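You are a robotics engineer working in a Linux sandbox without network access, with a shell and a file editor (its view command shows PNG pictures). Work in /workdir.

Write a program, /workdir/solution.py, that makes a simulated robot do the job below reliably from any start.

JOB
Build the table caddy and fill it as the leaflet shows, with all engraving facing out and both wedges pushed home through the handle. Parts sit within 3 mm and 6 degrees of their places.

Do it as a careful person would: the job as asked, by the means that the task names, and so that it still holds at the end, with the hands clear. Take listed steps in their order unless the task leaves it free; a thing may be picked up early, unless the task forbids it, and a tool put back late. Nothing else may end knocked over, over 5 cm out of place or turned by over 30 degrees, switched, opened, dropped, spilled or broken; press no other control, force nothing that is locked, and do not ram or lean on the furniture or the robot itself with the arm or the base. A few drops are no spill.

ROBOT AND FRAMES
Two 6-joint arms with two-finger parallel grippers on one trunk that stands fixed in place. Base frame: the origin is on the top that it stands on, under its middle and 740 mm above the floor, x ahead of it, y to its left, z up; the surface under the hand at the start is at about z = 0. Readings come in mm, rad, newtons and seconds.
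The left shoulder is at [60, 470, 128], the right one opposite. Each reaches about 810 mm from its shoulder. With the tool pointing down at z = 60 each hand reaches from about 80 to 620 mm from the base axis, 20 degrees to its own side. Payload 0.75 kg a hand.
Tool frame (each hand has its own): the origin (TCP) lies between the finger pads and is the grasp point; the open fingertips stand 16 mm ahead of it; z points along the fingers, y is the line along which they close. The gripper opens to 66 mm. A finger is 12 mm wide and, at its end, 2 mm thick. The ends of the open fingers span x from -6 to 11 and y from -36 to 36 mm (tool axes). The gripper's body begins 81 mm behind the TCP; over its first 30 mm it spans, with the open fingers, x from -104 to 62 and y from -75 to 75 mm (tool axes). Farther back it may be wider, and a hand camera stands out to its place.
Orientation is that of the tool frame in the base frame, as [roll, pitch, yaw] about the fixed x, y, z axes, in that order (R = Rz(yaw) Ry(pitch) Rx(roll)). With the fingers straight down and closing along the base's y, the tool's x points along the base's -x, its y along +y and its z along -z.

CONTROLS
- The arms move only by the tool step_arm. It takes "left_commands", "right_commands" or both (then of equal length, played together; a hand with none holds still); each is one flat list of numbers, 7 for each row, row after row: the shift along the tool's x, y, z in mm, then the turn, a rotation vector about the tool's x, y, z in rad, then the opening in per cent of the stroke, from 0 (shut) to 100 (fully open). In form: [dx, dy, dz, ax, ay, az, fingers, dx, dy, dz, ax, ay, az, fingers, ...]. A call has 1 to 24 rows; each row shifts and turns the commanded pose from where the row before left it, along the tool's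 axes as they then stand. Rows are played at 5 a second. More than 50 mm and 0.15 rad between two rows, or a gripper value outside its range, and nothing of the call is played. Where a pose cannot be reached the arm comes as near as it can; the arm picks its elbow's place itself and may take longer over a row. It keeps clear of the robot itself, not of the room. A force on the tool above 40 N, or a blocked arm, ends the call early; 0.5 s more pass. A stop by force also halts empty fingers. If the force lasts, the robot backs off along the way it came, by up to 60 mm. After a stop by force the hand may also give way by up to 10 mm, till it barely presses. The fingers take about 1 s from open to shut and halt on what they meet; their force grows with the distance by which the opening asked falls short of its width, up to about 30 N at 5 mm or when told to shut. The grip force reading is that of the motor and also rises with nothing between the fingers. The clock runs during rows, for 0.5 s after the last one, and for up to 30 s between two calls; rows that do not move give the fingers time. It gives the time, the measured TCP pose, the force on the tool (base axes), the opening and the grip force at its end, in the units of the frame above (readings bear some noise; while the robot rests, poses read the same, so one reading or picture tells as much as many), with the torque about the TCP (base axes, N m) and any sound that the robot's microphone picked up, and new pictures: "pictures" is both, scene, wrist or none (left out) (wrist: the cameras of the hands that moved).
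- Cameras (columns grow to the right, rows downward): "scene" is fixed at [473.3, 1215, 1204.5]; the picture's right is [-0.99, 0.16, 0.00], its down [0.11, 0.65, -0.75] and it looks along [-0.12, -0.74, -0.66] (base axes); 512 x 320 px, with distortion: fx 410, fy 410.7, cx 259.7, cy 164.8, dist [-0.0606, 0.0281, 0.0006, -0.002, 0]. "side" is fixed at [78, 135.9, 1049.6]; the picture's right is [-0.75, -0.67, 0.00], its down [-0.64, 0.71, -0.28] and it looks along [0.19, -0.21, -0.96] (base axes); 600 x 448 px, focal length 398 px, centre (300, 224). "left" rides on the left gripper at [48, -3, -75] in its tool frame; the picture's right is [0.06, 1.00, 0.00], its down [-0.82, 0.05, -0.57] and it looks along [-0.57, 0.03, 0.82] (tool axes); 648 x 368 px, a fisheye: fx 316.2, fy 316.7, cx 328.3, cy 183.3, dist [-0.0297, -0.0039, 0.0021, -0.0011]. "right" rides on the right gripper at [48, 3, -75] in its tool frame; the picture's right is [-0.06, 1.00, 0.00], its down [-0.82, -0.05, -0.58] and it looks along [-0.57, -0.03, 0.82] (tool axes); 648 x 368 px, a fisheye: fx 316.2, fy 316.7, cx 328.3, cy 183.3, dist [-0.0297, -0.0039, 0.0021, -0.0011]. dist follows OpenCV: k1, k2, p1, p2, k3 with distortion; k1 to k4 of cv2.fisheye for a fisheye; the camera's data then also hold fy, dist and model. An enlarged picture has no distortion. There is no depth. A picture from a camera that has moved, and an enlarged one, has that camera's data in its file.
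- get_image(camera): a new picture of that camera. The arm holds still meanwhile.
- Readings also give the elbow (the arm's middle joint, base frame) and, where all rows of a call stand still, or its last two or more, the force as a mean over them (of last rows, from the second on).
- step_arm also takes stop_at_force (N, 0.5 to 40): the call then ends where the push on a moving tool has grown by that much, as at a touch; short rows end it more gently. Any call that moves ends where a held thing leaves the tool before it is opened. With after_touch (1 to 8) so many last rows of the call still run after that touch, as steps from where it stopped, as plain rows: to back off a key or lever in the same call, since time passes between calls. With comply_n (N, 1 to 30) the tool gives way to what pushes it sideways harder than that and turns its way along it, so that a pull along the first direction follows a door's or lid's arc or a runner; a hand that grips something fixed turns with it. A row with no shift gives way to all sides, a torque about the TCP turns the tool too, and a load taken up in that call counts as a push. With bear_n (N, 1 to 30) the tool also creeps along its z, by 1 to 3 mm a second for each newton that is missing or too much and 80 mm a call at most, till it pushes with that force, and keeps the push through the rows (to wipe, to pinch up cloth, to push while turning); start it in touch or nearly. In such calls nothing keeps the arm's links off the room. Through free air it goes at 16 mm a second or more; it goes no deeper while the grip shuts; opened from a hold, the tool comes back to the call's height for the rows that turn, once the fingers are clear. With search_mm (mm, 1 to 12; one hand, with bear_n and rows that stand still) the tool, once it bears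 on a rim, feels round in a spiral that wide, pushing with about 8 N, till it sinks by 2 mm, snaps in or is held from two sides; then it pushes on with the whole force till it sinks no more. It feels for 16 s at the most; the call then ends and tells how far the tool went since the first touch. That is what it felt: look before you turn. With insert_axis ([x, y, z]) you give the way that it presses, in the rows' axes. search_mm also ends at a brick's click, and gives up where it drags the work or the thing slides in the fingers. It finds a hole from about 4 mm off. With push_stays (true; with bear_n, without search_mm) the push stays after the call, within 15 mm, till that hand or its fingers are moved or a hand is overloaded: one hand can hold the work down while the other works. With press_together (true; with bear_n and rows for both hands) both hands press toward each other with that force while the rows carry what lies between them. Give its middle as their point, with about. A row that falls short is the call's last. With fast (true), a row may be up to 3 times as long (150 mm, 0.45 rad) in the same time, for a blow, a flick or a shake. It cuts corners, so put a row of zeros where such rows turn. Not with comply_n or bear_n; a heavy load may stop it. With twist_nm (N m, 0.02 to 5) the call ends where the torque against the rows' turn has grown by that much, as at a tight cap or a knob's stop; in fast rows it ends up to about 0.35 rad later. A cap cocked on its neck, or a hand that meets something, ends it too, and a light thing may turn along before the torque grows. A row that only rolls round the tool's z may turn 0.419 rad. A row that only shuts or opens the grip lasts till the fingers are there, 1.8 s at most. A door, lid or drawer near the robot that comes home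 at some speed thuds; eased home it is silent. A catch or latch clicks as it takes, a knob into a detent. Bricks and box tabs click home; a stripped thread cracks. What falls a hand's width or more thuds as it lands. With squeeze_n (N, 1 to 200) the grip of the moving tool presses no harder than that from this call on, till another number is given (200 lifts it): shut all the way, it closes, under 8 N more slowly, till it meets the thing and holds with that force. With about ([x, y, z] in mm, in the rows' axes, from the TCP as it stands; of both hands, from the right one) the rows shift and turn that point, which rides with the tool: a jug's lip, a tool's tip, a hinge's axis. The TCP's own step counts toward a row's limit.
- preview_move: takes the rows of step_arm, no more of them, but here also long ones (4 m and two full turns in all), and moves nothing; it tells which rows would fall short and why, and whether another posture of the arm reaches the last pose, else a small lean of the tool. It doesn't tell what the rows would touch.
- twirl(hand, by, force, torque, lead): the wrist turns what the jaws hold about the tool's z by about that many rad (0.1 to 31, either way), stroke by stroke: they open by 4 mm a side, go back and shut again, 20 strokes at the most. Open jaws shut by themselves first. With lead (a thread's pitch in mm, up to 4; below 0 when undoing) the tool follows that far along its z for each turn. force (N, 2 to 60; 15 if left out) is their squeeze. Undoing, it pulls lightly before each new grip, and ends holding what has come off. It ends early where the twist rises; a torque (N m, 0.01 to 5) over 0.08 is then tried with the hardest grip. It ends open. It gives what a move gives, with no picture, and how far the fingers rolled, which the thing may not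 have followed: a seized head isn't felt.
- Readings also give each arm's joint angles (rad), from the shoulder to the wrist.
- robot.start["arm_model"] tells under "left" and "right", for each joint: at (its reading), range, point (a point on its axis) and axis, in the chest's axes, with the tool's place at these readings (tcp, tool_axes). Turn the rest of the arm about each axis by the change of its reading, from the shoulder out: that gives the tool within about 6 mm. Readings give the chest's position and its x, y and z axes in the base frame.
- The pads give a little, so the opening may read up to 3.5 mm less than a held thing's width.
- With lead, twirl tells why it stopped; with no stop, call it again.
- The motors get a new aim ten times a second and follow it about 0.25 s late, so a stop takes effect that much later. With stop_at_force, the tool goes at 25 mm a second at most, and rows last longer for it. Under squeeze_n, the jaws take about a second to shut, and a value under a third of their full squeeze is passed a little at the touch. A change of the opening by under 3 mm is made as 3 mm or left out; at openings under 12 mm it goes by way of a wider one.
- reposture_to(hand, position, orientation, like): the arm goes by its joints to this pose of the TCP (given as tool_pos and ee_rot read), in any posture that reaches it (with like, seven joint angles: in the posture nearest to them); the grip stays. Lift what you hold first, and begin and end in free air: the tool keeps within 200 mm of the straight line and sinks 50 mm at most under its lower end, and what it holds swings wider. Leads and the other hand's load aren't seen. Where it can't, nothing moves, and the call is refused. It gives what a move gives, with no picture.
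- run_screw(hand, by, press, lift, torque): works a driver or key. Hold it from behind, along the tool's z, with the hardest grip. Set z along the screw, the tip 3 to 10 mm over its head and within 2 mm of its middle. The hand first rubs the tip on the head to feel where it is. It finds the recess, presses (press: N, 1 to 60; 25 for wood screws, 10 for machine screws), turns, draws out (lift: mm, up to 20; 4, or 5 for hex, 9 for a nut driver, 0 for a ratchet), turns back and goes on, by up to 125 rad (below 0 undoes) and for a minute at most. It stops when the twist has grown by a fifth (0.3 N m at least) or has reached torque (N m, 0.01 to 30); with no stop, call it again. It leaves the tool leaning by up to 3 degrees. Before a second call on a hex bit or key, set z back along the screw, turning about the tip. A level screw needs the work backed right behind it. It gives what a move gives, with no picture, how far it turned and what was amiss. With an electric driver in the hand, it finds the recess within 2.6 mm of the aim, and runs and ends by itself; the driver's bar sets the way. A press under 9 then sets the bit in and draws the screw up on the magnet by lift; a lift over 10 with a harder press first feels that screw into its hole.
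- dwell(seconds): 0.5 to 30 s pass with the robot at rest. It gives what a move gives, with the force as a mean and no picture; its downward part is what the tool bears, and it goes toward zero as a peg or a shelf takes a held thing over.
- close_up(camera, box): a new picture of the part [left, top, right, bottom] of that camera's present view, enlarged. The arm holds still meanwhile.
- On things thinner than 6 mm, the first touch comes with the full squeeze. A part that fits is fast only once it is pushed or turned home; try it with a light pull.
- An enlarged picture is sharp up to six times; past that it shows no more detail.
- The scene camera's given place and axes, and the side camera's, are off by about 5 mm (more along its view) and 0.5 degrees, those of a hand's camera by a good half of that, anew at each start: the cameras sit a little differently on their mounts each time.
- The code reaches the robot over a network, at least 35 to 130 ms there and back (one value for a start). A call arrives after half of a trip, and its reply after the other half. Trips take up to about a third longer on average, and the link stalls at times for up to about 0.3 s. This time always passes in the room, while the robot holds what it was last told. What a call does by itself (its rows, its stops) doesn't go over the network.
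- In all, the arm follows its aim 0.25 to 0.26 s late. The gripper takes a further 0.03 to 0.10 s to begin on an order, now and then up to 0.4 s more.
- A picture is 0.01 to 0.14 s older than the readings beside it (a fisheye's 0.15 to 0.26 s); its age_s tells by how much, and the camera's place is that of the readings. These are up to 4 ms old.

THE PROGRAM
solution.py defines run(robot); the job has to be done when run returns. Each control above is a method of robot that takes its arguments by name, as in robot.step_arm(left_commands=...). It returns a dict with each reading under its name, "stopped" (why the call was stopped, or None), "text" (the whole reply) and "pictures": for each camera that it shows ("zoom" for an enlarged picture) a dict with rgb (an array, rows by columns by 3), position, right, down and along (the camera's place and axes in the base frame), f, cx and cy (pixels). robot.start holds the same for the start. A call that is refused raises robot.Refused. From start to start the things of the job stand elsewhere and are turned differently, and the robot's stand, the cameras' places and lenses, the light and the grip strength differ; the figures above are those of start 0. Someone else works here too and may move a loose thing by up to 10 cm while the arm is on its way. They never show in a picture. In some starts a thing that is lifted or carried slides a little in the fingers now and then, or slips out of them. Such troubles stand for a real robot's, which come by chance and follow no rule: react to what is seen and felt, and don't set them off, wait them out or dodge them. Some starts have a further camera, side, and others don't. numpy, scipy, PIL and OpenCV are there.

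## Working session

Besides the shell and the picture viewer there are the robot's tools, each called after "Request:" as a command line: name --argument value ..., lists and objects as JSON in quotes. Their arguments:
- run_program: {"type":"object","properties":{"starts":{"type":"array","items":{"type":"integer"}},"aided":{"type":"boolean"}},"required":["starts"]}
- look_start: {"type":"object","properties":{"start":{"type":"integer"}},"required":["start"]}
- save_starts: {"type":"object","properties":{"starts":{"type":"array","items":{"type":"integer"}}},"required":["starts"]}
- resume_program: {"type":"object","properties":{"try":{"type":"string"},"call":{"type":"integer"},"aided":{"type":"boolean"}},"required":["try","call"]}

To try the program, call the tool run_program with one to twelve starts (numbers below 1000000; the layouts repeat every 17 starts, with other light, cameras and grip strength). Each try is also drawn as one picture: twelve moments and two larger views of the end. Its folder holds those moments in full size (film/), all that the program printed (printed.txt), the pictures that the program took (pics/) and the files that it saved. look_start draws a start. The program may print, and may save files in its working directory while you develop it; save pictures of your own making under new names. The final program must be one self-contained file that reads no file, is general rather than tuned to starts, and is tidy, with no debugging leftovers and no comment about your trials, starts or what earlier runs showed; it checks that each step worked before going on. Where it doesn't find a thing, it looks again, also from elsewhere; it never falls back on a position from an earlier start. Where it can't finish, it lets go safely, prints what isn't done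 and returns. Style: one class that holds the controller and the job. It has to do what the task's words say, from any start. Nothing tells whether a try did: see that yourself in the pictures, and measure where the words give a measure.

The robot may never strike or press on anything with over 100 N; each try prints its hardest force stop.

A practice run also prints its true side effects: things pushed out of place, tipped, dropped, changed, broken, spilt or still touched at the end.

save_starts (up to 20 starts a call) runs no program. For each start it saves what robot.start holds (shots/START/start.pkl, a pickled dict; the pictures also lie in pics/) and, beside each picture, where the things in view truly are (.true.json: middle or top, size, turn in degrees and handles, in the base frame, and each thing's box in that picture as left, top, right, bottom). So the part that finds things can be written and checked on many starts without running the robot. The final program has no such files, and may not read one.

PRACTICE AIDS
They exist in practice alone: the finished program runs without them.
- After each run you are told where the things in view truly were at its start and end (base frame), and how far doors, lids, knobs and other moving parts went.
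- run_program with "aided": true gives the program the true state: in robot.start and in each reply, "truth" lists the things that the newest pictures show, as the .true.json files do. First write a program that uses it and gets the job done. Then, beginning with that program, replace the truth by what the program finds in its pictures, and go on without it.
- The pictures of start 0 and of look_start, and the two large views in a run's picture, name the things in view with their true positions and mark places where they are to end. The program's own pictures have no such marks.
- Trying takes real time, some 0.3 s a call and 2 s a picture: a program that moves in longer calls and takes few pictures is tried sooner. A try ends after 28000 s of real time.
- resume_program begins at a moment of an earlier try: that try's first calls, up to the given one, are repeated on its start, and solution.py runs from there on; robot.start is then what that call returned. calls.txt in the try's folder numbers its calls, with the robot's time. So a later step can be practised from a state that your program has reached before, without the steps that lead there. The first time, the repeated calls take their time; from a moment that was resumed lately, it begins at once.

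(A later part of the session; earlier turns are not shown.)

```bash
cd /workdir && wc -l src/*.py && cat src/g_finding.py
```

```text
   247 src/a_geometry.py
   294 src/b2_models.py
   114 src/b_shapes.py
   187 src/c_pictures.py
   268 src/d_estimate.py
   270 src/e_motion.py
   367 src/f_handling.py
   269 src/g_finding.py
   216 src/h_job.py
     3 src/z_run.py
  2235 total
    # ------------------------------------------------------------ finding

    def visit(self, points, tilt, distance, swing=0.0, roll=0.0, ignore=(), hand=None):
        """Brings a camera to view some points from its shoulder's side, or swung from there. Gives its hand."""
        middle = points.mean(0)
        hand = hand or HANDS[int(middle[1] < 60)]
        self.park(OTHER[hand])
        outward, ahead = ((p - SHOULDER[hand]) * [1, 1, 0] for p in (middle, PARKED[hand][:3, 3]))
        far, short = np.linalg.norm(outward), distance * np.sin(tilt * DEG)
        needed = np.arccos(np.clip((far ** 2 + short ** 2 - 230 ** 2) / (2 * far * short), -1, 1)) / DEG
        bearing = heading(outward) + swing + np.copysign(needed, np.cross(ahead, outward)[2]) * (swing == 0)
        return hand if self.watch(hand, points, bearing, tilt, distance, roll, ignore) else None

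    def scan(self, place, hand=None, swing=0.0):
        """Takes a picture of the table around a place, to search in."""
        hand = self.visit(np.array([[*place, 0.0]]), 20 + abs(swing) / 3, 350, swing, ignore=list(self.things), hand=hand)
        if hand:
            view, own = self.snap(hand), self.arm(hand)
            shown = self.visible_edges(view, self.match(view, ["base", "deck", *IN_RACK], True), self.state)
            known = np.vstack([np.zeros(3), *(apply(self.where(name), edges[0]) for name, edges in shown.items())])
            arms = gather(own[:2] + own[3:] + self.arm(OTHER[hand])).planes
            self.scans.append(make_scan(view, self.where(hand + " camera"), arms, known))

    def scan_more(self, last):
        """Scans where a thing was last, from a new side, or else where the table has been seen least."""
        if last is not None:
            place = last[:2] + self.random.normal(size=2) * 6 * len(self.scans)
            return self.scan(place, HANDS[self.random.integers(2)], self.random.uniform(-50, 50))
        seen = np.vstack([np.zeros(3), *(scan.ends[scan.free] for scan in self.scans)])
        counts, xs, ys = np.histogram2d(seen[:, 0], seen[:, 1], (range(110, 660, 60), range(-640, 330, 60)))
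        x, y = np.unravel_index(np.argmin((counts + 1) * self.random.uniform(1, 3, counts.shape)), counts.shape)
        self.scan((xs[x] + 30, ys[y] + 30))

    def by_outline(self, name, shape):
        """A way to score poses of a plate by the edges in the last scans."""
        screens = gather(self.scene([name])).planes
        sights = [(scan, edge_distances(scan.sectors), free_depths(scan, screens)) for scan in self.scans[-8:]]

        def score(R, middles, step):
            gains = sum(outline_gains(shape, R, middles, *sight, 2 + step) for sight in sights) / len(sights)
            return 2 * gains.min(1) + gains.max(1)

        return score

    def by_colour(self, name, unlike=()):
        """A way to score poses of a thing by its colour. It isn't seen against known things, but for unlike ones."""
        shape, own = SHAPES[name], [name, *self.carried(name)]
        screens, masks = (gather(self.scene(ignore)).planes for ignore in (own, [*own, *unlike]))
        sights = [[(scan, evidence(scan, colour, masks), free_depths(scan, screens)) for scan in self.scans]
                  for colour in [COLOURS.get(name, WOOD)] + [COLOURS["salt"]] * (name == "pepper")]

        def score(R, middles, _):
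            origins = middles - R @ shape.middle
            body = likeness(shape, R, origins, sights[0])
            if name == "pepper":  # Its bright cap tells it from shadows.
                return body * (0.35 + likeness(SHAKER_CAP, R, origins, sights[1]))
            return body

        return score

    def refine(self, shape, score, R, middles, freedom, wrong=()):
        """Improves on guesses at a thing's turn and middle, but for wrong places. Gives the best score and pose."""
        for step in (12, 9, 7, 5, 4, 3, 2, 1.5, 1, 0.5):
            scores = score(R, middles, step)
            for place in wrong:
                scores[np.linalg.norm(middles - place, axis=1) < (15 if shape.flat else 30)] = -1
            best = np.argsort(-scores)[:int(20 * step)]
            moves = self.random.normal(size=(20 * len(best), 6)) * step * freedom
            moves *= self.random.uniform(size=(len(moves), 1)) * (np.arange(len(moves)) >= len(best))[:, None]
            R = np.tile(R[best], (20, 1, 1)) @ Rotation.from_rotvec(moves[:, 3:]).as_matrix()
            middles = np.tile(middles[best], (20, 1)) + moves[:, :3]
        return scores.max(), pose(R[0], middles[0]) @ shift(*-shape.middle)

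    def search_fallen(self, name, last, wrong):
        """Searches for a thing around its last pose, however it may lie or lean."""
        shape, count, noise, uniform = SHAPES[name], 16000, self.random.standard_t, self.random.uniform
        if shape.flat:
            score, headings = self.by_outline(name, shape), heading(last[:3, 0]) + 20 * noise(1.5, count)
            tilts = np.clip(uniform(-40, 220, count), 0, 180)
        else:
            score, headings = self.by_colour(name, ["racks", "base", "deck", *IN_RACK]), uniform(0, 360, count)
            tilts = np.clip(uniform(-30, 150, count), 0, 90)
        R = Rotation.from_euler("ZXZ", np.c_[headings, tilts + 3 * noise(3, count), 3 * noise(1, count)], True).as_matrix()
        middles = (apply(last, shape.middle) + 45 * noise(4, (count, 3))) * [1, 1, 0]
        probes = np.vstack([shape.points[::4], shape.covered]) - shape.middle
        planes = gather(TABLE + self.scene([name])).planes
        middles[:, 2] = shape.thick / 2 * np.abs(R[:, 2, 2]) + rest_heights(
            planes, probes @ R.transpose(0, 2, 1) + middles[:, None])

        def unless_sunk(R, middles, step):
            scores = score(R, middles, step)
            for k in np.argsort(-scores)[:500 * shape.flat]:
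                scores[k] += min(distances(planes, middles[k] + probes[::2] @ R[k].T).min() + 3 + step / 2, 0) / 10
            return scores

        best, T = self.refine(shape, unless_sunk, R, middles, spread(1, 1, 0.7, 1.2, 0.6, 0.6), wrong)
        return best, T @ FLIP[0] if name == "deck" and T[2, 2] < 0 else T

    def search(self, name, wrong):
        """Searches for a thing that rests on the table, but for wrong places. Gives the best score and pose."""
        shape, screens = SHAPES[name], gather(self.scene([name, *self.carried(name)])).planes
        swing, count = np.pi if name in HANDLING else 0.4, 20000 if name in CONDIMENTS else 6000
        score, results = self.by_colour(name), []
        for stance in stances(name):
            places = self.random.uniform((20, -720, -swing), (700, 420, swing), (count, 3))
            for step in (20, 12, 8, 5, 3, 2, 1):
                R = Rotation.from_rotvec(places[:, 2:] * Z).as_matrix()
                scores = score(R @ stance[:3, :3], R @ apply(stance, shape.middle) + places * [1, 1, 0], step)
                if shape.profile:
                    scores *= (distances(screens, places * [1, 1, 0] + 22 * Z) > 2) * (0.75 + stance[2, 2] / 4)
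                for place in wrong:
                    scores[np.linalg.norm(places[:, :2] - place[:2], axis=1) < 30] = 0
                elite = places[np.argsort(-scores)[:5 * step]]
                places = np.vstack([elite, np.repeat(elite, 30, 0)])
                places[len(elite):] += self.random.normal(size=(30 * len(elite), 3)) * step * [1, 1, 0.01]
            results.append((scores.max(), shift(*elite[0, :2]) @ turn("z", elite[0, 2] / DEG) @ stance))
        return max(results, key=lambda result: result[0])

    def suppose(self, name, T):
        """Takes a thing to rest at about the pose that a search gave."""
        self.put(name, T, np.zeros(6))
        doubt = spread(8, 8, 4, 6, 6, 5) if name in self.unsteady else spread(8, 8, 0.3, 0.1, 0.1, 3)
        self.loosen(name, doubt * (0.4 if name in IN_RACK else 1), shift(*apply(T, SHAPES[name].middle)))

    def forget(self, name, last=np.eye(4)):
        """Takes a thing out of the scene until it is found. It is kept far below its last pose."""
        self.put(name, pose(last[:3, :3], (*last[:2, 3], -5000)), np.zeros(6))

    def study(self, name, swing, hand=None):
        """A close picture of a thing: from above if it lies, and from aslant if it stands."""
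        names, lying = [name, *self.carried(name)], SHAPES[name].flat == (abs(self.where(name)[2, 2]) > 0.5)
        points = self.outline(*names)
        hand = self.visit(points, 18 if lying else 42, 285, swing, ignore=names, hand=hand)
        return hand and self.snap(hand, np.vstack([points + step for step in corners(-15, 15, -15, 15, 0, 0)]))

    def orient(self, view, name):
        """Turns a loose thing's model half round once the pictures favour that. Gives the share that this one shows."""
        thing, kept, shares = self.things[name], (self.state.copy(), self.cov.copy()), []
        for turned_round in (False, True):
            if turned_round:
                self.suppose(name, half_turned(thing.shape, self.where(name)))
            fit = self.fit(view, [name, *self.carried(name)], True)
            shares.append(fit.found / max(sum(fit.count.values()), len(self.outline(name)) / 4, 75))
        thing.lead += shares[0] - shares[1]
        if thing.lead > 0:
            self.things[name], (self.state, self.cov) = thing, kept
        return max(shares)

    def confirm(self, name, T, hand=None):
        """Looks closely at where a search has a thing. Tells whether it is there, either way round."""
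        self.suppose(name, half_turned(BASE, T) if name == "base" and T[0, 0] > 0 else T)
        view = self.study(name, 0, hand)
        return bool(view and self.orient(view, name) > 0.6 and self.match(view, [name, *self.carried(name)], True))

    def confirm_fallen(self, name, T):
        """Looks from three sides at where a search has a thing that may lie anyhow."""
        self.suppose(name, T)
        return (SHAPES[name].flat or self.confirm(name, T)) and sum(self.check(name, s) for s in (35, 0, -35)) > 1

    def find(self, name, confirm, last=None):
        """Searches for a thing and makes sure of it. As long as it isn't found, more of the table is scanned."""
        shape, wrong, fallen = SHAPES[name], [], last is not None and name in self.unsteady
        for _ in range(12):
            results = [self.search_fallen(name, last, wrong)] if fallen else []
            if not (fallen and shape.flat):
                results = [(0.7 * score, T) for score, T in results] + [self.search(name, wrong)]
            score, T = max(results, key=lambda result: result[0])
            if score > 0.1:
                if confirm(name, T):
                    return
                wrong = wrong[-4:] + [apply(T, shape.middle)]
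            self.forget(name, T if last is None else last)
            for near in (last is not None, fallen and shape.flat):
                self.scan_more(apply(last, shape.middle) if near else None)
        raise RuntimeError(f"the {name} isn't found")

    def face(self, view, name):
        """Turns a plate's model round if the side in view shows that the engraving is on the other."""
        half, bottom, top = ENGRAVED[name]
        T = inv(self.where(view.hand + " camera")) @ self.where(name)
        front = inv(T)[2, 3] > 0
        grid = np.stack(np.meshgrid(np.arange(-half, half, 0.5), np.arange(bottom, top, 0.5),
                                    THICK * (front - 0.5)), -1)[:, :, 0]
        patch = sample(view.rgb, project(view, apply(T, grid))).mean(2).astype(np.uint8)
        ink = np.mean(patch < 0.8 * cv2.dilate(cv2.medianBlur(patch, 5), np.ones((13, 13))))
        if (ink > 0.17) != front and abs(unit(T[:3, 3]) @ T[:3, 2]) > 0.3:
            self.things[name].pose = self.things[name].pose @ screw(self.state[self.slots[name]]) @ FLIP[0]
            self.reserve(name, spread(0.5, 0.5, 0.5, 1, 0.3, 0.3))
        return ink

    def check(self, name, swing):
        """Looks again at a thing where it should be, and tells whether it is there."""
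        self.unsettle(name)
        names, view = {name, *self.carried(name)}, self.study(name, swing, HANDLING[name].hand)
        view = view or self.study(name, swing, OTHER[HANDLING[name].hand])
        if view and name in self.unsteady and self.things[name].parent is None:
            self.orient(view, name)
        shares = self.match(view, self.near(name), True) if view else {}
        if sum(shares.get(part, 0) > 0.68 for part in names) <= len(self.missing & names):
            return False
        if name in ENGRAVED:
            self.face(view, name)
        return True

    def locate(self, name):
        """Makes sure where a thing is: where it was last, or else wherever a new search finds it."""
        last = self.where(name)
        if last[2, 3] < -100 or not any(self.check(name, swing) for swing in ((30, 55) if name in IN_RACK else (0, 40))):
            self.scans, self.unsteady = [], self.unsteady | {name} - {"base"}
            self.forget(name, last)
            for hand, swing in itertools.product(HANDS, (-35, 35)):
                self.scan(apply(last, SHAPES[name].middle)[:2], hand, swing)
            self.find(name, self.confirm if name == "base" else self.confirm_fallen, last)

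    def confirm_racks(self, name, T):
        """Looks for the plates in the main rack."""
        self.suppose(name, T)
        for part, slot in IN_RACK.items():
            self.put(part, slot, spread(1.5, 0.3, 0.6, 1.5, 0.3, 0.2), name)
        plates, seen = list(IN_RACK)[:5], set()
        for swing in (-25, 30):
            if self.visit(self.outline(*plates), 35, 330, swing, ignore=[name, *plates], hand="left"):
                seen.update(self.look("left", plates, self.outline(*plates), True))
        return len(seen) > 3

    def confirm_leaflet(self, name, T):
        """Settles the leaflet's place by the edges of its front."""
        front = T @ ON_LEAFLET
        middles = front[:3, 3] + self.random.normal(size=(1000, 3)) * [10, 50, 0]
        _, front = self.refine(SHEET, self.by_outline(name, SHEET), np.tile(front[:3, :3], (1000, 1, 1)), middles,
                               spread(1, 1, 0, 0, 0.3, 0.1))
        T = front @ inv(ON_LEAFLET)
        self.put(name, shift(*T[:2, 3]) @ turn("z", heading(T[:3, 0])), np.zeros(6))
        return True

    def calibrate(self, hand):
        """Looks at the base from several sides, which shows how the arm's joints differ from their readings."""
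        self.scans, seen = [], 0
        for tilt, distance, swing, roll in [(15, 300, 0, 0), (25, 280, 0, 70), (25, 280, 0, -70), (48, 320, 20, 0)]:
            if "base" in self.things:
                points = self.outline("base")
                seen += bool(self.visit(points, tilt, distance, swing, roll, ["base"], hand)
                             and self.look(hand, ["base"], points, True))
            if not seen:
                for place in SCANS["base"]:
                    self.scan(place, hand)
                self.find("base", lambda name, T: self.confirm(name, T, hand))
                seen = 1

    def survey(self):
        """Finds everything on the table, while the hands keep out of what hasn't been seen."""
        for hand in HANDS:
            self.park(hand)
        for hand in HANDS[::-1]:
            self.calibrate(hand)
        self.scans = []
        for place in SCANS["left"]:
            self.scan(place, "left")
        self.find("racks", self.confirm_racks)
        self.put("walls", np.eye(4), np.zeros(6), "racks")
        del self.unexplored["side"]
        for place in SCANS["right"]:
            self.scan(place, "right")
        self.find("leaflet", self.confirm_leaflet)
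        del self.unexplored["back"]
        for name in ("deck", *CONDIMENTS[::-1]):
            self.find(name, self.confirm)
        del self.unexplored["table"]
```

```bash
cd /workdir && cat src/f_handling.py
```

```text
    # ------------------------------------------------------------ handling

    def near(self, name):
        """A thing, and the flat parts around it whose edges help to place it."""
        middle = self.where(name)[:3, 3]
        return [name] + [other for other, thing in self.things.items() if thing.shape and thing.shape.flat
                         and np.linalg.norm(self.where(other)[:3, 3] - middle) < 200]

    def choose_grasp(self, hand, name, choices, here, goal, ignore=()):
        """The grasp, and the twin turn of the thing at its goal, that leave the most room at both ends.

        Either end may be None. Grasps like those that have just failed cost more. Gives the room less the cost,
        the grasp and the twin.
        """
        how, scene, known = HANDLING[name], self.obstacles(hand, [name, *ignore], False), {}

        def room(T, grasp, leaving):
            key = (leaving, *T.round(1).ravel())
            if key not in known:
                rise = 25 + how.gates[0].level if leaving else 38
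                opening = min(grasp.width + 10, grasp.opening) if leaving else grasp.opening
                known[key] = 12
                for width, way in [(opening, shift(z=rise * share) @ T) for share in (0, 1, 0.5)] + [
                        (opening if leaving else STROKE, T @ shift(z=-grasp.clear - 25))]:
                    if known[key] > 2:
                        found = self.room_at(hand, way, empty_gripper(width), scene)
                        known[key] = min(known[key], found + grasp.brush)
                q = arm_joints(hand, shift(z=rise) @ T)
                known[key] -= 0.1 * q[5] ** 2 + 30 * max(0.6 - q[2], 0)
            return known[key]

        best = (-np.inf, None, None)
        for grasp in sorted(choices, key=lambda grasp: grasp.cost):
            if 12 - grasp.cost <= best[0]:
                break
            first = 12 if here is None else room(here @ grasp.pose, grasp, False)
            cost = grasp.cost + 2 * sum(here is not None and span(T, here @ grasp.pose) < 45 for T in self.snags)
            for twin in how.twins if first > 2 else ():
                last = 12 if goal is None else room(goal @ inv(twin) @ grasp.pose, grasp, True)
                score = 0.9 * min(first, last) + 0.1 * max(first, last) - cost if last > 2 else -np.inf
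                if score > best[0]:
                    best = (score, grasp, twin)
        return best

    def approach(self, hand, name, grasp):
        """Comes to a thing along the fingers, looking on the way."""
        self.grasp[hand], tolerance = grasp, min(0.15 * (grasp.opening - grasp.width), 1.5)

        def look():
            self.unsettle(name, 0.1)
            self.look(hand, self.near(name), self.outline(name), True)
            if name in self.missing:
                raise RuntimeError(f"the {name} isn't where it was")

        def hover():
            goal = self.where(name) @ grasp.pose
            return goal @ shift(z=-grasp.clear), -16 * goal[:3, 2], [(0, 0, TIP)]

        self.snags.append(self.where(name) @ grasp.pose)
        self.travel(hand, self.snags[-1] @ shift(z=-grasp.clear - 25), 3)
        look()
        self.grip(hand, grasp.opening)
        for _ in range(3):
            self.settle(hand, *hover(), tolerance)
            look()
            if self.miss(hand, *hover()) < 1.5 * tolerance:
                break
        self.slide(hand, self.where(name) @ grasp.pose @ shift(z=grasp.press), 8, 1)

    def close_on(self, hand, name, grasp):
        self.approach(hand, name, grasp)
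        self.grip(hand, 0, squeeze_n=grasp.squeeze)
        if not self.holds(hand):
            self.let_go(hand)
            raise RuntimeError(f"the fingers missed the {name}")
        self.snags.clear()

    def holds(self, hand):
        grasp = self.grasp[hand]
        return -4 < self.reply[hand + "_opening"] - grasp.width < 2.5 + span(grasp.pose, grasp.held) / 10

    def let_go(self, hand):
        """Opens the fingers and draws them back."""
        grasp = self.grasp[hand]
        self.grip(hand, min(grasp.opening, grasp.width + 10))
        self.adrift.add(hand)
        self.play(hand, [self.aim[hand] @ shift(z=-share * (grasp.clear + 28)) for share in np.arange(1, 7) / 6])
        self.open_wide(hand)

    def seize(self, hand, name, grasp, twin):
        """Shuts the fingers on a thing, which goes along with them from then on."""
        self.close_on(hand, name, grasp)
        self.source = self.where(name) @ twin
        off = gap(self.where(name) @ grasp.pose, self.where(hand)) * [1, 0, 1, 0, 1, 0]
        self.put(name, inv(grasp.held @ screw(off)) @ twin, np.zeros(6), hand)
        self.loosen(name, spread(0.3, 0.4, 0.3, 0.7, 0.3, 0.7), self.where(hand) @ shift(z=TIP - 5))
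        self.unsettle(name, 0.5)

    def pick(self, hand, name, grasp, twin):
        """Lifts a thing out of its rest."""
        self.park(OTHER[hand])
        self.seize(hand, name, grasp, twin)
        self.slide(hand, shift(z=38) @ self.where(hand), 8)

    def meeting(self, name, choices):
        """One of some grasps, and a pose in the air for a held thing at which the other hand can take it so."""
        giver = self.things[name].parent
        taker, found, flat = OTHER[giver], [], SHAPES[name].flat
        body, held, scene = self.body(giver), self.relative(giver, name), self.obstacles(giver, other_arm=False)
        turns = Rotation.from_quat(self.random.normal(size=(4000 if flat else 20000, 4))).as_matrix()
        turns = turns if flat else turns[turns[:, 2, 2] > 0.7]
        for R, grasp in zip(turns, itertools.cycle(choices)):
            T = pose(R, self.random.uniform((220, -120, 220), (400, 120, 340))) @ shift(*-SHAPES[name].middle)
            joints = [self.reach(hand, T @ tool) for hand, tool in (
                (giver, held), (taker, grasp.pose), (taker, grasp.pose @ shift(z=-grasp.clear - 35)))]
            if all(q is not None for q in joints):
                ease = min(np.min(joints - JOINT_LOW), np.min(JOINT_HIGH - joints), 0.5)
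                found.append((grasp.cost / 20 - ease, len(found), grasp, T, joints))
        for _, _, grasp, T, joints in sorted(found):
            arm = gather(links(giver, joints[0]))
            both_arms = Record(planes=np.vstack([scene.planes, arm.planes]), points=scene.points)
            if self.clearance(giver, joints[0], body, scene) > 35 and all(
                    self.clearance(taker, q, empty_gripper(STROKE), both_arms) > 35 for q in joints[1:]):
                return grasp, T
        raise RuntimeError(f"the hands can't pass the {name}")

    def hand_over(self, name, choices, goal=None):
        """Passes a held thing to the other hand, which takes it in one of some grasps."""
        giver = self.things[name].parent
        taker, (grasp, T) = OTHER[giver], self.meeting(name, passable(choices, [self.grasp[giver]]))
        twin = np.eye(4) if goal is None else self.choose_grasp(taker, name, [grasp], None, goal)[2]
        self.travel(giver, self.tool_for(name, T), 3)
        self.unsettle(name)
        self.look(giver, [name], self.outline(name), True)
        way = T[:3, 3] - SHOULDER[taker] - 500 * Z
        along = T[:3, 2] * (T[:3, 2] @ way)
        sight = unit(along if SHAPES[name].flat else way - along)
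        if self.watch(taker, self.outline(name), heading(sight), min(np.arccos(-sight[2]) / DEG, 75), 240, 0, [name]):
            self.look(taker, [name], self.outline(name), True)
        self.seize(taker, name, grasp, twin)
        self.unsettle(name, 0.5)
        self.let_go(giver)
        self.park(giver)

    def ways_out(self, name):
        """Shifts along the table that leave a thing more room, without running it into others. The best are first."""
        planes, points, ways = gather(self.scene([name])).planes, self.outline(name) + 3 * Z, []
        points = points[self.random.choice(len(points), 120)]
        for bearing in range(0, 360, 5):
            moves = np.arange(0, 124, 4)[:, None] * turn("z", bearing)[:3, 0]
            rooms = distances(planes, (moves[:, None] + points).reshape(-1, 3)).reshape(len(moves), -1)
            ends, sunk = points.mean(0) + moves, np.mean(rooms < 0, axis=1)
            gains = (np.minimum(rooms.min(1), 40) + np.minimum(distances(planes, ends + 100 * Z), 110) / 2
                     - 150 * np.cumsum(np.maximum(sunk - sunk[0], 0)) - np.linalg.norm(moves, axis=1) / 8
                     - np.abs(ends[:, :2] - np.clip(ends[:, :2], (130, -520), (520, 330))).sum(1))
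            ways += zip(gains[8::4], itertools.repeat(bearing), moves[8::4])
        return [move for *_, move in sorted(ways, key=lambda way: -way[0])[:80]]

    def drag(self, name):
        """Presses the fingertips on a fallen thing, and draws it to where it has more room."""
        here, scenes = self.where(name), {hand: self.obstacles(hand, [name], False) for hand in HANDS}

        def free(hand, press, moves):
            return all(self.room_at(hand, shift(*move) @ here @ press.pose, empty_gripper(press.opening),
                                    scenes[hand]) > 2.5 for move in moves)

        choices = [(hand, press) for press in presses(SHAPES[name], here, self.random) for hand in HANDS
                   if (here @ press.pose)[2, 2] < -0.5 and free(hand, press, np.outer([0, -35], (here @ press.pose)[:3, 2]))]
        for move, (hand, press) in itertools.product(self.ways_out(name), choices[:60]):
            if free(hand, press, np.outer([1, 0.5, 0.75, 0.25], move)):
                self.park(OTHER[hand])
                self.approach(hand, name, press)
                start = self.aim[hand]
                self.suppose(name, shift(*move) @ self.where(name))
                self.play(hand, [shift(*move * max(share, 0)) @ start for share in np.linspace(-0.2, 1, 22)], 1, bear_n=4)
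                return self.let_go(hand)

    def rescue(self, name, goal):
        """Takes a fallen thing as best it can, and passes it on till it is held as its goal asks."""
        how, here = HANDLING[name], self.where(name)
        _, best, _ = self.choose_grasp(how.hand, name, how.grasps, None, goal)
        finals = [grasp for grasp in how.grasps if best and grasp.cost == best.cost
                  and self.choose_grasp(how.hand, name, [grasp], None, goal)[1]]
        helps = passable(how.rescues, finals)
        middles, options = [grasp for grasp in helps if not grasp.press], []
        for hand, choices, cost in ((OTHER[how.hand], helps, 0), (how.hand, passable(how.rescues, middles), 3)):
            pinches = [grasp for grasp in choices if grasp.width == THICK] * 8
            choices = choices + [askew(grasp, self.random.uniform(-0.8, 0.8, 3) * [1, 0, 0.5]) for grasp in pinches]
            score, grasp, _ = self.choose_grasp(hand, name, choices, here, None)
            options.append((score - cost, hand, grasp))
        _, hand, grasp = max(options)
        if not grasp:
            self.drag(name)
            raise RuntimeError(f"no room to take the {name}")
        self.pick(hand, name, grasp, np.eye(4))
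        if hand == how.hand:
            self.hand_over(name, middles)
        self.hand_over(name, finals, goal)

    def tool_for(self, name, T):
        """The tool pose that puts a held thing at T."""
        return T @ inv(self.relative(name, self.things[name].parent))

    def seat(self, name):
        """Where a part belongs, going by the part that guides it in."""
        host = HANDLING[name].host
        return self.where(host) @ inv(ON_BASE[host]) @ ON_BASE[name]

    def offset(self, name, T):
        """How far a thing's feet lie from where they would with the thing at T."""
        return apply(self.where(name), HANDLING[name].feet) - apply(T, HANDLING[name].feet)

    def focus(self, name):
        return np.vstack([apply(self.where("base"), corners(-106, 106, -66, 66, 0, WALL)), self.outline(name)])

    def observe(self, hand, name, rough=False):
        """Looks at a part and the caddy together. Tells whether the picture shows both."""
        for loose in (name, "base"):
            self.unsettle(loose, 0.05)
        if self.things[name].parent == OTHER[hand]:
            self.look(OTHER[hand], self.near("base") + [name], self.focus(name), rough)
        seen = self.look(hand, self.near("base") + [name], self.focus(name), rough)
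        return name in seen and len(seen) > 1

    def inspect(self, hand, name):
        """Looks at a part and the caddy from the views that suit it."""
        seen = False
        for bearing, tilt in HANDLING[name].views:
            points = np.vstack([apply(T, HANDLING[name].feet) for T in (self.where(name), self.seat(name))])
            points = np.vstack([points + step for step in corners(-15, 15, -15, 15, 10, 25)])
            if self.watch(hand, points, bearing, tilt, 320, ignore=[name, "base"]):
                seen |= self.observe(hand, name, not seen)
        return seen

    def enter(self, name, seat, gate, side, aside, look):
        """Gets a held thing into an opening, with the corner on one side leading.

        A tab has next to no play along its slot. So the plate is tilted till one corner leads, that corner is
        dipped in, and the plate is slid to the slot's end, where it drops.
        """
        hand, how = self.things[name].parent, HANDLING[name]
        low = gate.corner * [side, 1, 1]
        lean = shift(-side * gate.inset) @ shift(*low) @ turn("z", -side * gate.tilt) @ shift(*-low)
        onward, up, across = (seat(0)[:3, :3] @ axis for axis in (side * X, how.back, Z))

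        def advanced(T, depth):
            if up[2] < 0.9:
                return shift(*-depth * up) @ T
            return self.dipped(hand, T, apply(self.relative(name, hand), low), depth)

        def hover():
            entry = self.tool_for(name, shift(*0.3 * aside) @ seat(gate.level - 1) @ lean)
            above = advanced(entry, -4)
            foot, points = (apply(self.relative(name, hand), p) for p in (low, how.feet))
            return above, 18 * unit(apply(above, foot) - apply(entry, foot)) + 7 * aside, points

        def lead(axis):
            return (apply(self.where(name), low) - apply(seat(gate.level), low)) @ axis

        def dip(depth):
            self.play(hand, [advanced(self.aim[hand], depth * share) for share in (0.4, 0.7, 1)], 1)

        for _ in range(3):
            self.settle(hand, *hover(), 0.65, 6)
            look()
            if self.miss(hand, *hover()) < 0.85:
                break
        for _ in range(3):
            if lead(up) + gate.depth > 0.6:
                dip(lead(up) + gate.depth)
        for _ in range(6):
            if gate.tilt and side and lead(up) > -gate.drop and lead(onward) < gate.play:
                step = 3 * onward - np.clip(0.7 * lead(across), -1.5, 1.5) * across
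                self.play(hand, [shift(*step * share) @ self.aim[hand] for share in (0.5, 1)])
        if lead(up) > -gate.drop:
            dip(5)
        look(True)
        return lead(up) < -np.clip(gate.depth + 0.4, 1.8, 3)

    def short_of(self, name, T):
        """How much further in a thing has to go to be at T."""
        return (self.offset(name, T) @ T[:3, :3] @ HANDLING[name].back).max()

    def sink(self, name, seat, level, look):
        """Moves on a thing that has entered its opening, and tells whether it got to a level."""
        for push in (1, 3):
            free = self.ease(self.things[name].parent, self.tool_for(name, seat(level - push)))
            look(True)
            if not free or self.short_of(name, seat(level)) < (2.5 if level else 1.5):
                break
        off = self.offset(name, seat(level)) @ seat(level)[:3, :3]
        return self.short_of(name, seat(level)) < 4.5 and np.abs(np.cross(off, HANDLING[name].back)).max() < 7

    def lower(self, name, place, gates, aside, look, stray=0.0):
        """Brings a held thing through its openings to its place, and tells whether it got there."""
        hand, back = self.things[name].parent, HANDLING[name].back

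        def seat(level):
            return place() @ shift(*level * back)

        def passes(gate, side, end):
            off = shift(*np.cross(back, self.random.normal(size=3)) * stray)
            levels = [gate.level - 6] * (gate.level > end + 12) + [end]
            return (self.enter(name, lambda level: seat(level) @ off, gate, side, aside, look)
                    and all(self.sink(name, seat, level, look) for level in levels))

        inner = 1 if place()[:3, 0] @ (SHOULDER[hand] - place()[:3, 3]) > 0 else -1
        return all(any(passes(gate, inner * side, end) for side in gate.sides)
                   for gate, end in zip(gates, [below.level + 8 for below in gates[1:]] + [0]))

    def set_in(self, name, entered=False):
        """Puts a held part into the caddy. If it won't go, it is drawn out, seen afresh, and aimed a little off.

        A part that has entered already is set straight and moved on from there.
        """
        hand, how = self.things[name].parent, HANDLING[name]
        aside = self.seat(name)[:3, :3] @ how.aside

        def look(touched=False):
            for loose in (name, "base") if touched else ():
                self.unsettle(loose, 0.35)
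            self.observe(OTHER[hand], name, touched)

        def seat(level):
            return self.seat(name) @ shift(*level * how.back)

        def above():
            return self.tool_for(name, shift(*15 * aside * (how.gates[0].level < WALL)) @ seat(how.gates[0].level + 25))

        if not entered:
            self.travel(hand, above())
        for stray in (None,) * entered + (0, 0.4, 0.8):
            if not self.inspect(OTHER[hand], name):
                raise RuntimeError(f"the {name} isn't seen over the caddy")
            if (all(self.sink(name, seat, level, look) for level in (self.short_of(name, seat(0)), 0)) if stray is None
                    else self.lower(name, lambda: self.seat(name), how.gates, aside, look, stray)):
                return self.leave(name, "base")
            self.slide(hand, above(), 6)
            self.unsettle(name, 0.5)
            self.unsettle("base", 0.5)
        raise RuntimeError(f"the {name} doesn't go in")

    def leave(self, name, parent):
        """Lets go of a thing where it now rests."""
        hand = self.things[name].parent
        self.put(name, self.relative(name, parent), np.zeros(6), parent)
        self.unsettle(name)
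        self.let_go(hand)

    def set_down(self, name, T, parent=None):
        """Stands a held thing on the table or in a rack, at a pose in that frame."""
        hand = self.things[name].parent

        def place():
            return self.where(parent) @ T if parent else T

        for stray in (0, 1, 1.5):
            self.travel(hand, self.tool_for(name, shift(z=40) @ place()))
            self.unsettle(name, 0.5)
            self.look(hand, self.near(name), self.outline(name), True)
            if self.lower(name, place, [gate(16, sides=(0, 0))], np.zeros(3), lambda *_: None, stray):
                doubt = spread(2, 0.5, 0.6, 1.5, 0.3, 0.3) if parent else spread(2, 2, 0.3, 0.1, 0.1, 0)
                self.put(name, T, doubt, parent)
                return self.let_go(hand)
            self.slide(hand, shift(z=25) @ self.where(hand), 6)
        raise RuntimeError(f"the {name} can't be set down")
```

```bash
cd /workdir && cat src/h_job.py src/z_run.py
```

```text
    # ------------------------------------------------------------ the job

    def loose_condiments(self):
        return [name for name in CONDIMENTS if self.things[name].parent is None]

    def in_the_way(self, parts, margin):
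        """The loose condiments that stand near some (pose, solids) pairs."""
        planes = np.vstack([placed(*part) for part in parts])
        return [name for name in self.loose_condiments() if distances(planes, self.outline(name)).min() < margin]

    def free_spots(self, name):
        """Places on the table to stand a condiment, away from the work, the roomiest first."""
        spots = lattice(range(160, 560, 20), range(-560, -200, 20), [6])
        far = np.linalg.norm((spots - SHOULDER[HANDLING[name].hand])[:, :2], axis=1)
        room = np.minimum(distances(gather(self.scene([name])).planes, spots), 100)
        for T in (SITE, self.where("base")):
            room = np.minimum(room, np.linalg.norm(spots - T[:3, 3], axis=1) - 190)
        room -= np.abs(far - 380) / 12
        return [shift(*spot[:2]) for spot in spots[np.argsort(-room)[:40:8]]]

    def fetch(self, name, goals, depth=0):
        """Takes a thing in a grasp that suits one of some goals, after making room for that. Gives the goal, if any."""
        how = HANDLING[name]
        for goal in goals:
            task = how.hand, name, how.grasps, self.where(name), goal
            score, grasp, twin = self.choose_grasp(*task)
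            others = [other for other in self.loose_condiments() if other != name]
            if score < 5 and others and depth < 2:
                best, ideal, _ = self.choose_grasp(*task, others)
                if ideal and (best > max(score + 2, 0) or not grasp):
                    T = self.where(name) @ ideal.pose
                    ways = [T, shift(z=38) @ T, T @ shift(z=-ideal.clear - 25)]
                    for other in self.in_the_way([part for way in ways for part in gripper(way, STROKE)], 10):
                        if other != name:
                            self.put_aside(other, depth + 1)
                    score, grasp, twin = self.choose_grasp(*task)
            if grasp:
                self.pick(how.hand, name, grasp, twin)
                return goal
        return None

    def persist(self, name, step):
        """Finds a thing and does a step with it until that has worked, and clears up after each mishap."""
        trouble = f"the {name} isn't in its place"
        while self.tries[name] < 12:
            self.tries[name] += 1
            try:
                self.locate(name)
                if step():
                    return
            except (RuntimeError, self.robot.Refused) as error:
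                trouble = error
                self.recover()
        raise RuntimeError(trouble)

    def put_aside(self, name, depth=0):
        """Stands a condiment where it is out of the way."""
        def step():
            spots = self.free_spots(name)
            spot = self.fetch(name, spots, depth)
            if spot is None:
                self.rescue(name, spots[0])
            self.set_down(name, spots[0] if spot is None else spot)
            return self.check(name, 0)

        self.persist(name, step)

    def rack_plaque(self):
        """Stands the plaque in a slot that has come free, since it is in the way of the hand that takes the wedges."""
        def step():
            if self.fetch("plaque", [self.where("racks") @ SPARE_SLOT]) is None:
                self.rescue("plaque", self.where("racks") @ SPARE_SLOT)
            self.travel("left", self.tool_for("plaque", shift(z=60) @ self.seat("plaque") @ shift(y=WALL)))
            self.inspect("right", "plaque")
            self.set_down("plaque", SPARE_SLOT, "racks")
            return True

        self.persist("plaque", step)

    def lose(self, name):
        """Takes a thing that has left the fingers to be in a rest that it was close over, or else to have fallen."""
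        way = HANDLING[name].gates[0].level / 2 * HANDLING[name].back
        if span(self.relative(name, "base"), ON_BASE[name] @ shift(*way)) < np.linalg.norm(way) + 40:
            self.put(name, ON_BASE[name] @ shift(*way / 2), spread(*np.abs(way) * 0.7 + 1, 2, 2, 2), "base")
        elif span(self.where(name), shift(z=20) @ self.source) < 40:
            self.suppose(name, self.source)
        else:
            self.forget(name, self.where(name))

    def recover(self):
        """Frees both hands. What is still held goes back to a rest, and what has fallen has to be found again."""
        for hand in HANDS:
            for name in self.carried(hand):
                if not self.holds(hand):
                    self.lose(name)
        for hand in HANDS:
            if self.opening[hand] == 0 and not self.carried(hand):
                self.realign(hand)
                self.let_go(hand)
            elif self.clearance(hand, self.true_joints(hand), self.body(hand), self.obstacles(hand)) < MARGIN / 2:
                self.realign(hand)
                self.slide(hand, self.where(hand) @ shift(z=-30), 6)
        for name in self.carried("left") + self.carried("right"):
            self.put_back(name)

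    def put_back(self, name):
        """Stands a held thing on the table or in its rack. If it is held awkwardly, it is laid down where there is room."""
        hand = self.things[name].parent
        self.park(OTHER[hand])
        body, scene = self.body(hand), self.obstacles(hand)
        if name in CONDIMENTS:
            spots = [spot @ spin for spot in self.free_spots(name) for spin in HANDLING[name].twins]
            return self.set_down(name, max(spots, key=lambda T: min(self.room_at(
                hand, self.tool_for(name, shift(z=40) @ T), body, scene), 25)))
        if name in IN_RACK and any(self.grasp[hand] is grasp for grasp in HANDLING[name].grasps):
            return self.set_down(name, SPARE_SLOT if name == "plaque" else IN_RACK[name], "racks")
        spots = lattice(range(150, 520, 40), range(-450, 250, 40), [body.points[:, 2].max() + 40])
        above = max((shift(*spot) @ turn("z", self.random.uniform(-180, 180)) @ DOWN for spot in spots),
                    key=lambda T: self.room_at(hand, shift(z=-15) @ T, body, scene) - abs(T[1, 3]) / 100)
        self.travel(hand, above)
        self.ease(hand, shift(z=-42) @ above)
        self.forget(name, self.where(name))
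        self.let_go(hand)

    def base_way(self):
        """Poses along which the base can slide and turn to its site, one way round or the other."""
        start, planes = self.where("base"), gather(self.scene(["base", *CONDIMENTS])).planes
        angle = (heading(SITE[:3, 0]) - heading(start[:3, 0]) + 90) % 180 - 90
        shares, ways = np.linspace(0, 1, 13), []
        for k in range(150):
            bulge, pace = self.random.normal(size=3) * [k / 3, k / 3, 0], np.exp(self.random.normal() * k / 150)
            total = angle - np.copysign(180, angle) * (k % 2) * (abs(angle) > 70)
            way = [shift(*s * (SITE - start)[:3, 3] + 4 * s * (1 - s) * bulge) @ start @ turn("z", total * s ** pace)
                   for s in shares]
            rubs = [max(12 - distances(planes, apply(T, BASE.points[::3])).min(), 0) for T in way]
            ways.append((sum(rubs) + k / 30, k, way))
        return min(ways)[2]

    def slide_base(self):
        """Slides the base to where both arms reach all of it, and tells whether it is there."""
        if abs(gap(self.where("base"), SITE)[5]) > np.pi / 2:
            self.put("base", self.where("base") @ turn("z", 180), spread(0.5, 0.5, 0.3, 0.1, 0.1, 0.2))
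        way, hand = self.base_way(), HANDLING["base"].hand
        scene = self.obstacles(hand, ["base", *CONDIMENTS], False)
        rooms = [min(self.room_at(hand, T @ grasp.pose @ shift(z=-back), empty_gripper(grasp.opening), scene)
                     for T in way for back in (8, 34)) for grasp in BASE_GRASPS]
        grasp = BASE_GRASPS[np.argmax(rooms)]
        swept = [part for T in way for part in [(T, BASE.solids), *gripper(T @ grasp.pose, STROKE)]]
        for name in self.in_the_way(swept + [(SITE, [WORK_SPACE])], 20):
            self.put_aside(name)
        if span(self.where("base"), SITE) < 18:
            return True
        if max(rooms) < 0:
            raise RuntimeError("no room to slide the base")
        self.park(OTHER[hand])
        self.close_on(hand, "base", grasp)
        hold = self.relative(hand, "base")
        self.slide(hand, shift(z=4) @ self.where(hand), 4)
        self.play(hand, [arm_frames(hand, self.trimmed(hand, shift(z=4) @ T @ hold))[-1] for T in way[1:]], 2)
        self.play(hand, [blend(self.aim[hand], shift(z=3) @ self.read[hand], 0.7)], 1)
        T = self.where(hand) @ inv(hold)
        self.suppose("base", shift(*T[:2, 3], SITE[2, 3]) @ turn("z", heading(T[:3, 0])))
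        self.let_go(hand)
        return False

    def at_home(self, name):
        """Looks at a part that has been let go, and tells whether it sits in its place."""
        seen = self.inspect(OTHER[HANDLING[name].hand], name)
        T, back = ON_BASE[name], HANDLING[name].back
        error = inv(T) @ self.relative(name, "base")
        feet = apply(error, HANDLING[name].feet) - HANDLING[name].feet
        up = Z if name in (*CONDIMENTS, "deck") else Y
        return (seen and (feet @ back).max() < (4 if name in CONDIMENTS else 1.8) and np.abs(feet).max() < 4.5
                and up @ error[:3, :3] @ up > np.cos(8 * DEG))

    def install(self, name):
        """Brings a part to its place in the caddy."""
        how = HANDLING[name]

        def step():
            entered = self.things[name].parent == "base" and span(self.relative(name, "base"), ON_BASE[name]) < 140
            if entered and self.at_home(name):
                return True
            self.locate("base")
            _, grasp, twin = self.choose_grasp(how.hand, name, how.grasps if entered else [], self.where(name), None)
            if grasp:
                self.park(OTHER[how.hand])
                self.seize(how.hand, name, grasp, twin)
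            elif self.fetch(name, [self.seat(name)]) is None:
                if name in CONDIMENTS:
                    self.put_aside(name)
                    return False
                self.rescue(name, self.seat(name))
            self.set_in(name, bool(grasp))
            return self.at_home(name)

        self.persist(name, step)

    def do_job(self):
        """Builds and fills the caddy in the leaflet's order."""
        left = list(ORDER)
        try:
            self.survey()
            self.persist("base", self.slide_base)
            while left:
                if left[0] == WEDGES[0]:
                    self.rack_plaque()
                self.install(left[0])
                del left[0]
        except (RuntimeError, self.robot.Refused) as trouble:
            print(f"Stopped, since {trouble}. Not in place: {', '.join(left)}.")
        for step in (self.recover, lambda: self.park("left"), lambda: self.park("right")):
            try:
                step()
            except (RuntimeError, self.robot.Refused) as trouble:
                print(f"The hands aren't clear, since {trouble}.")

def run(robot):
    CaddyJob(robot).do_job()
```

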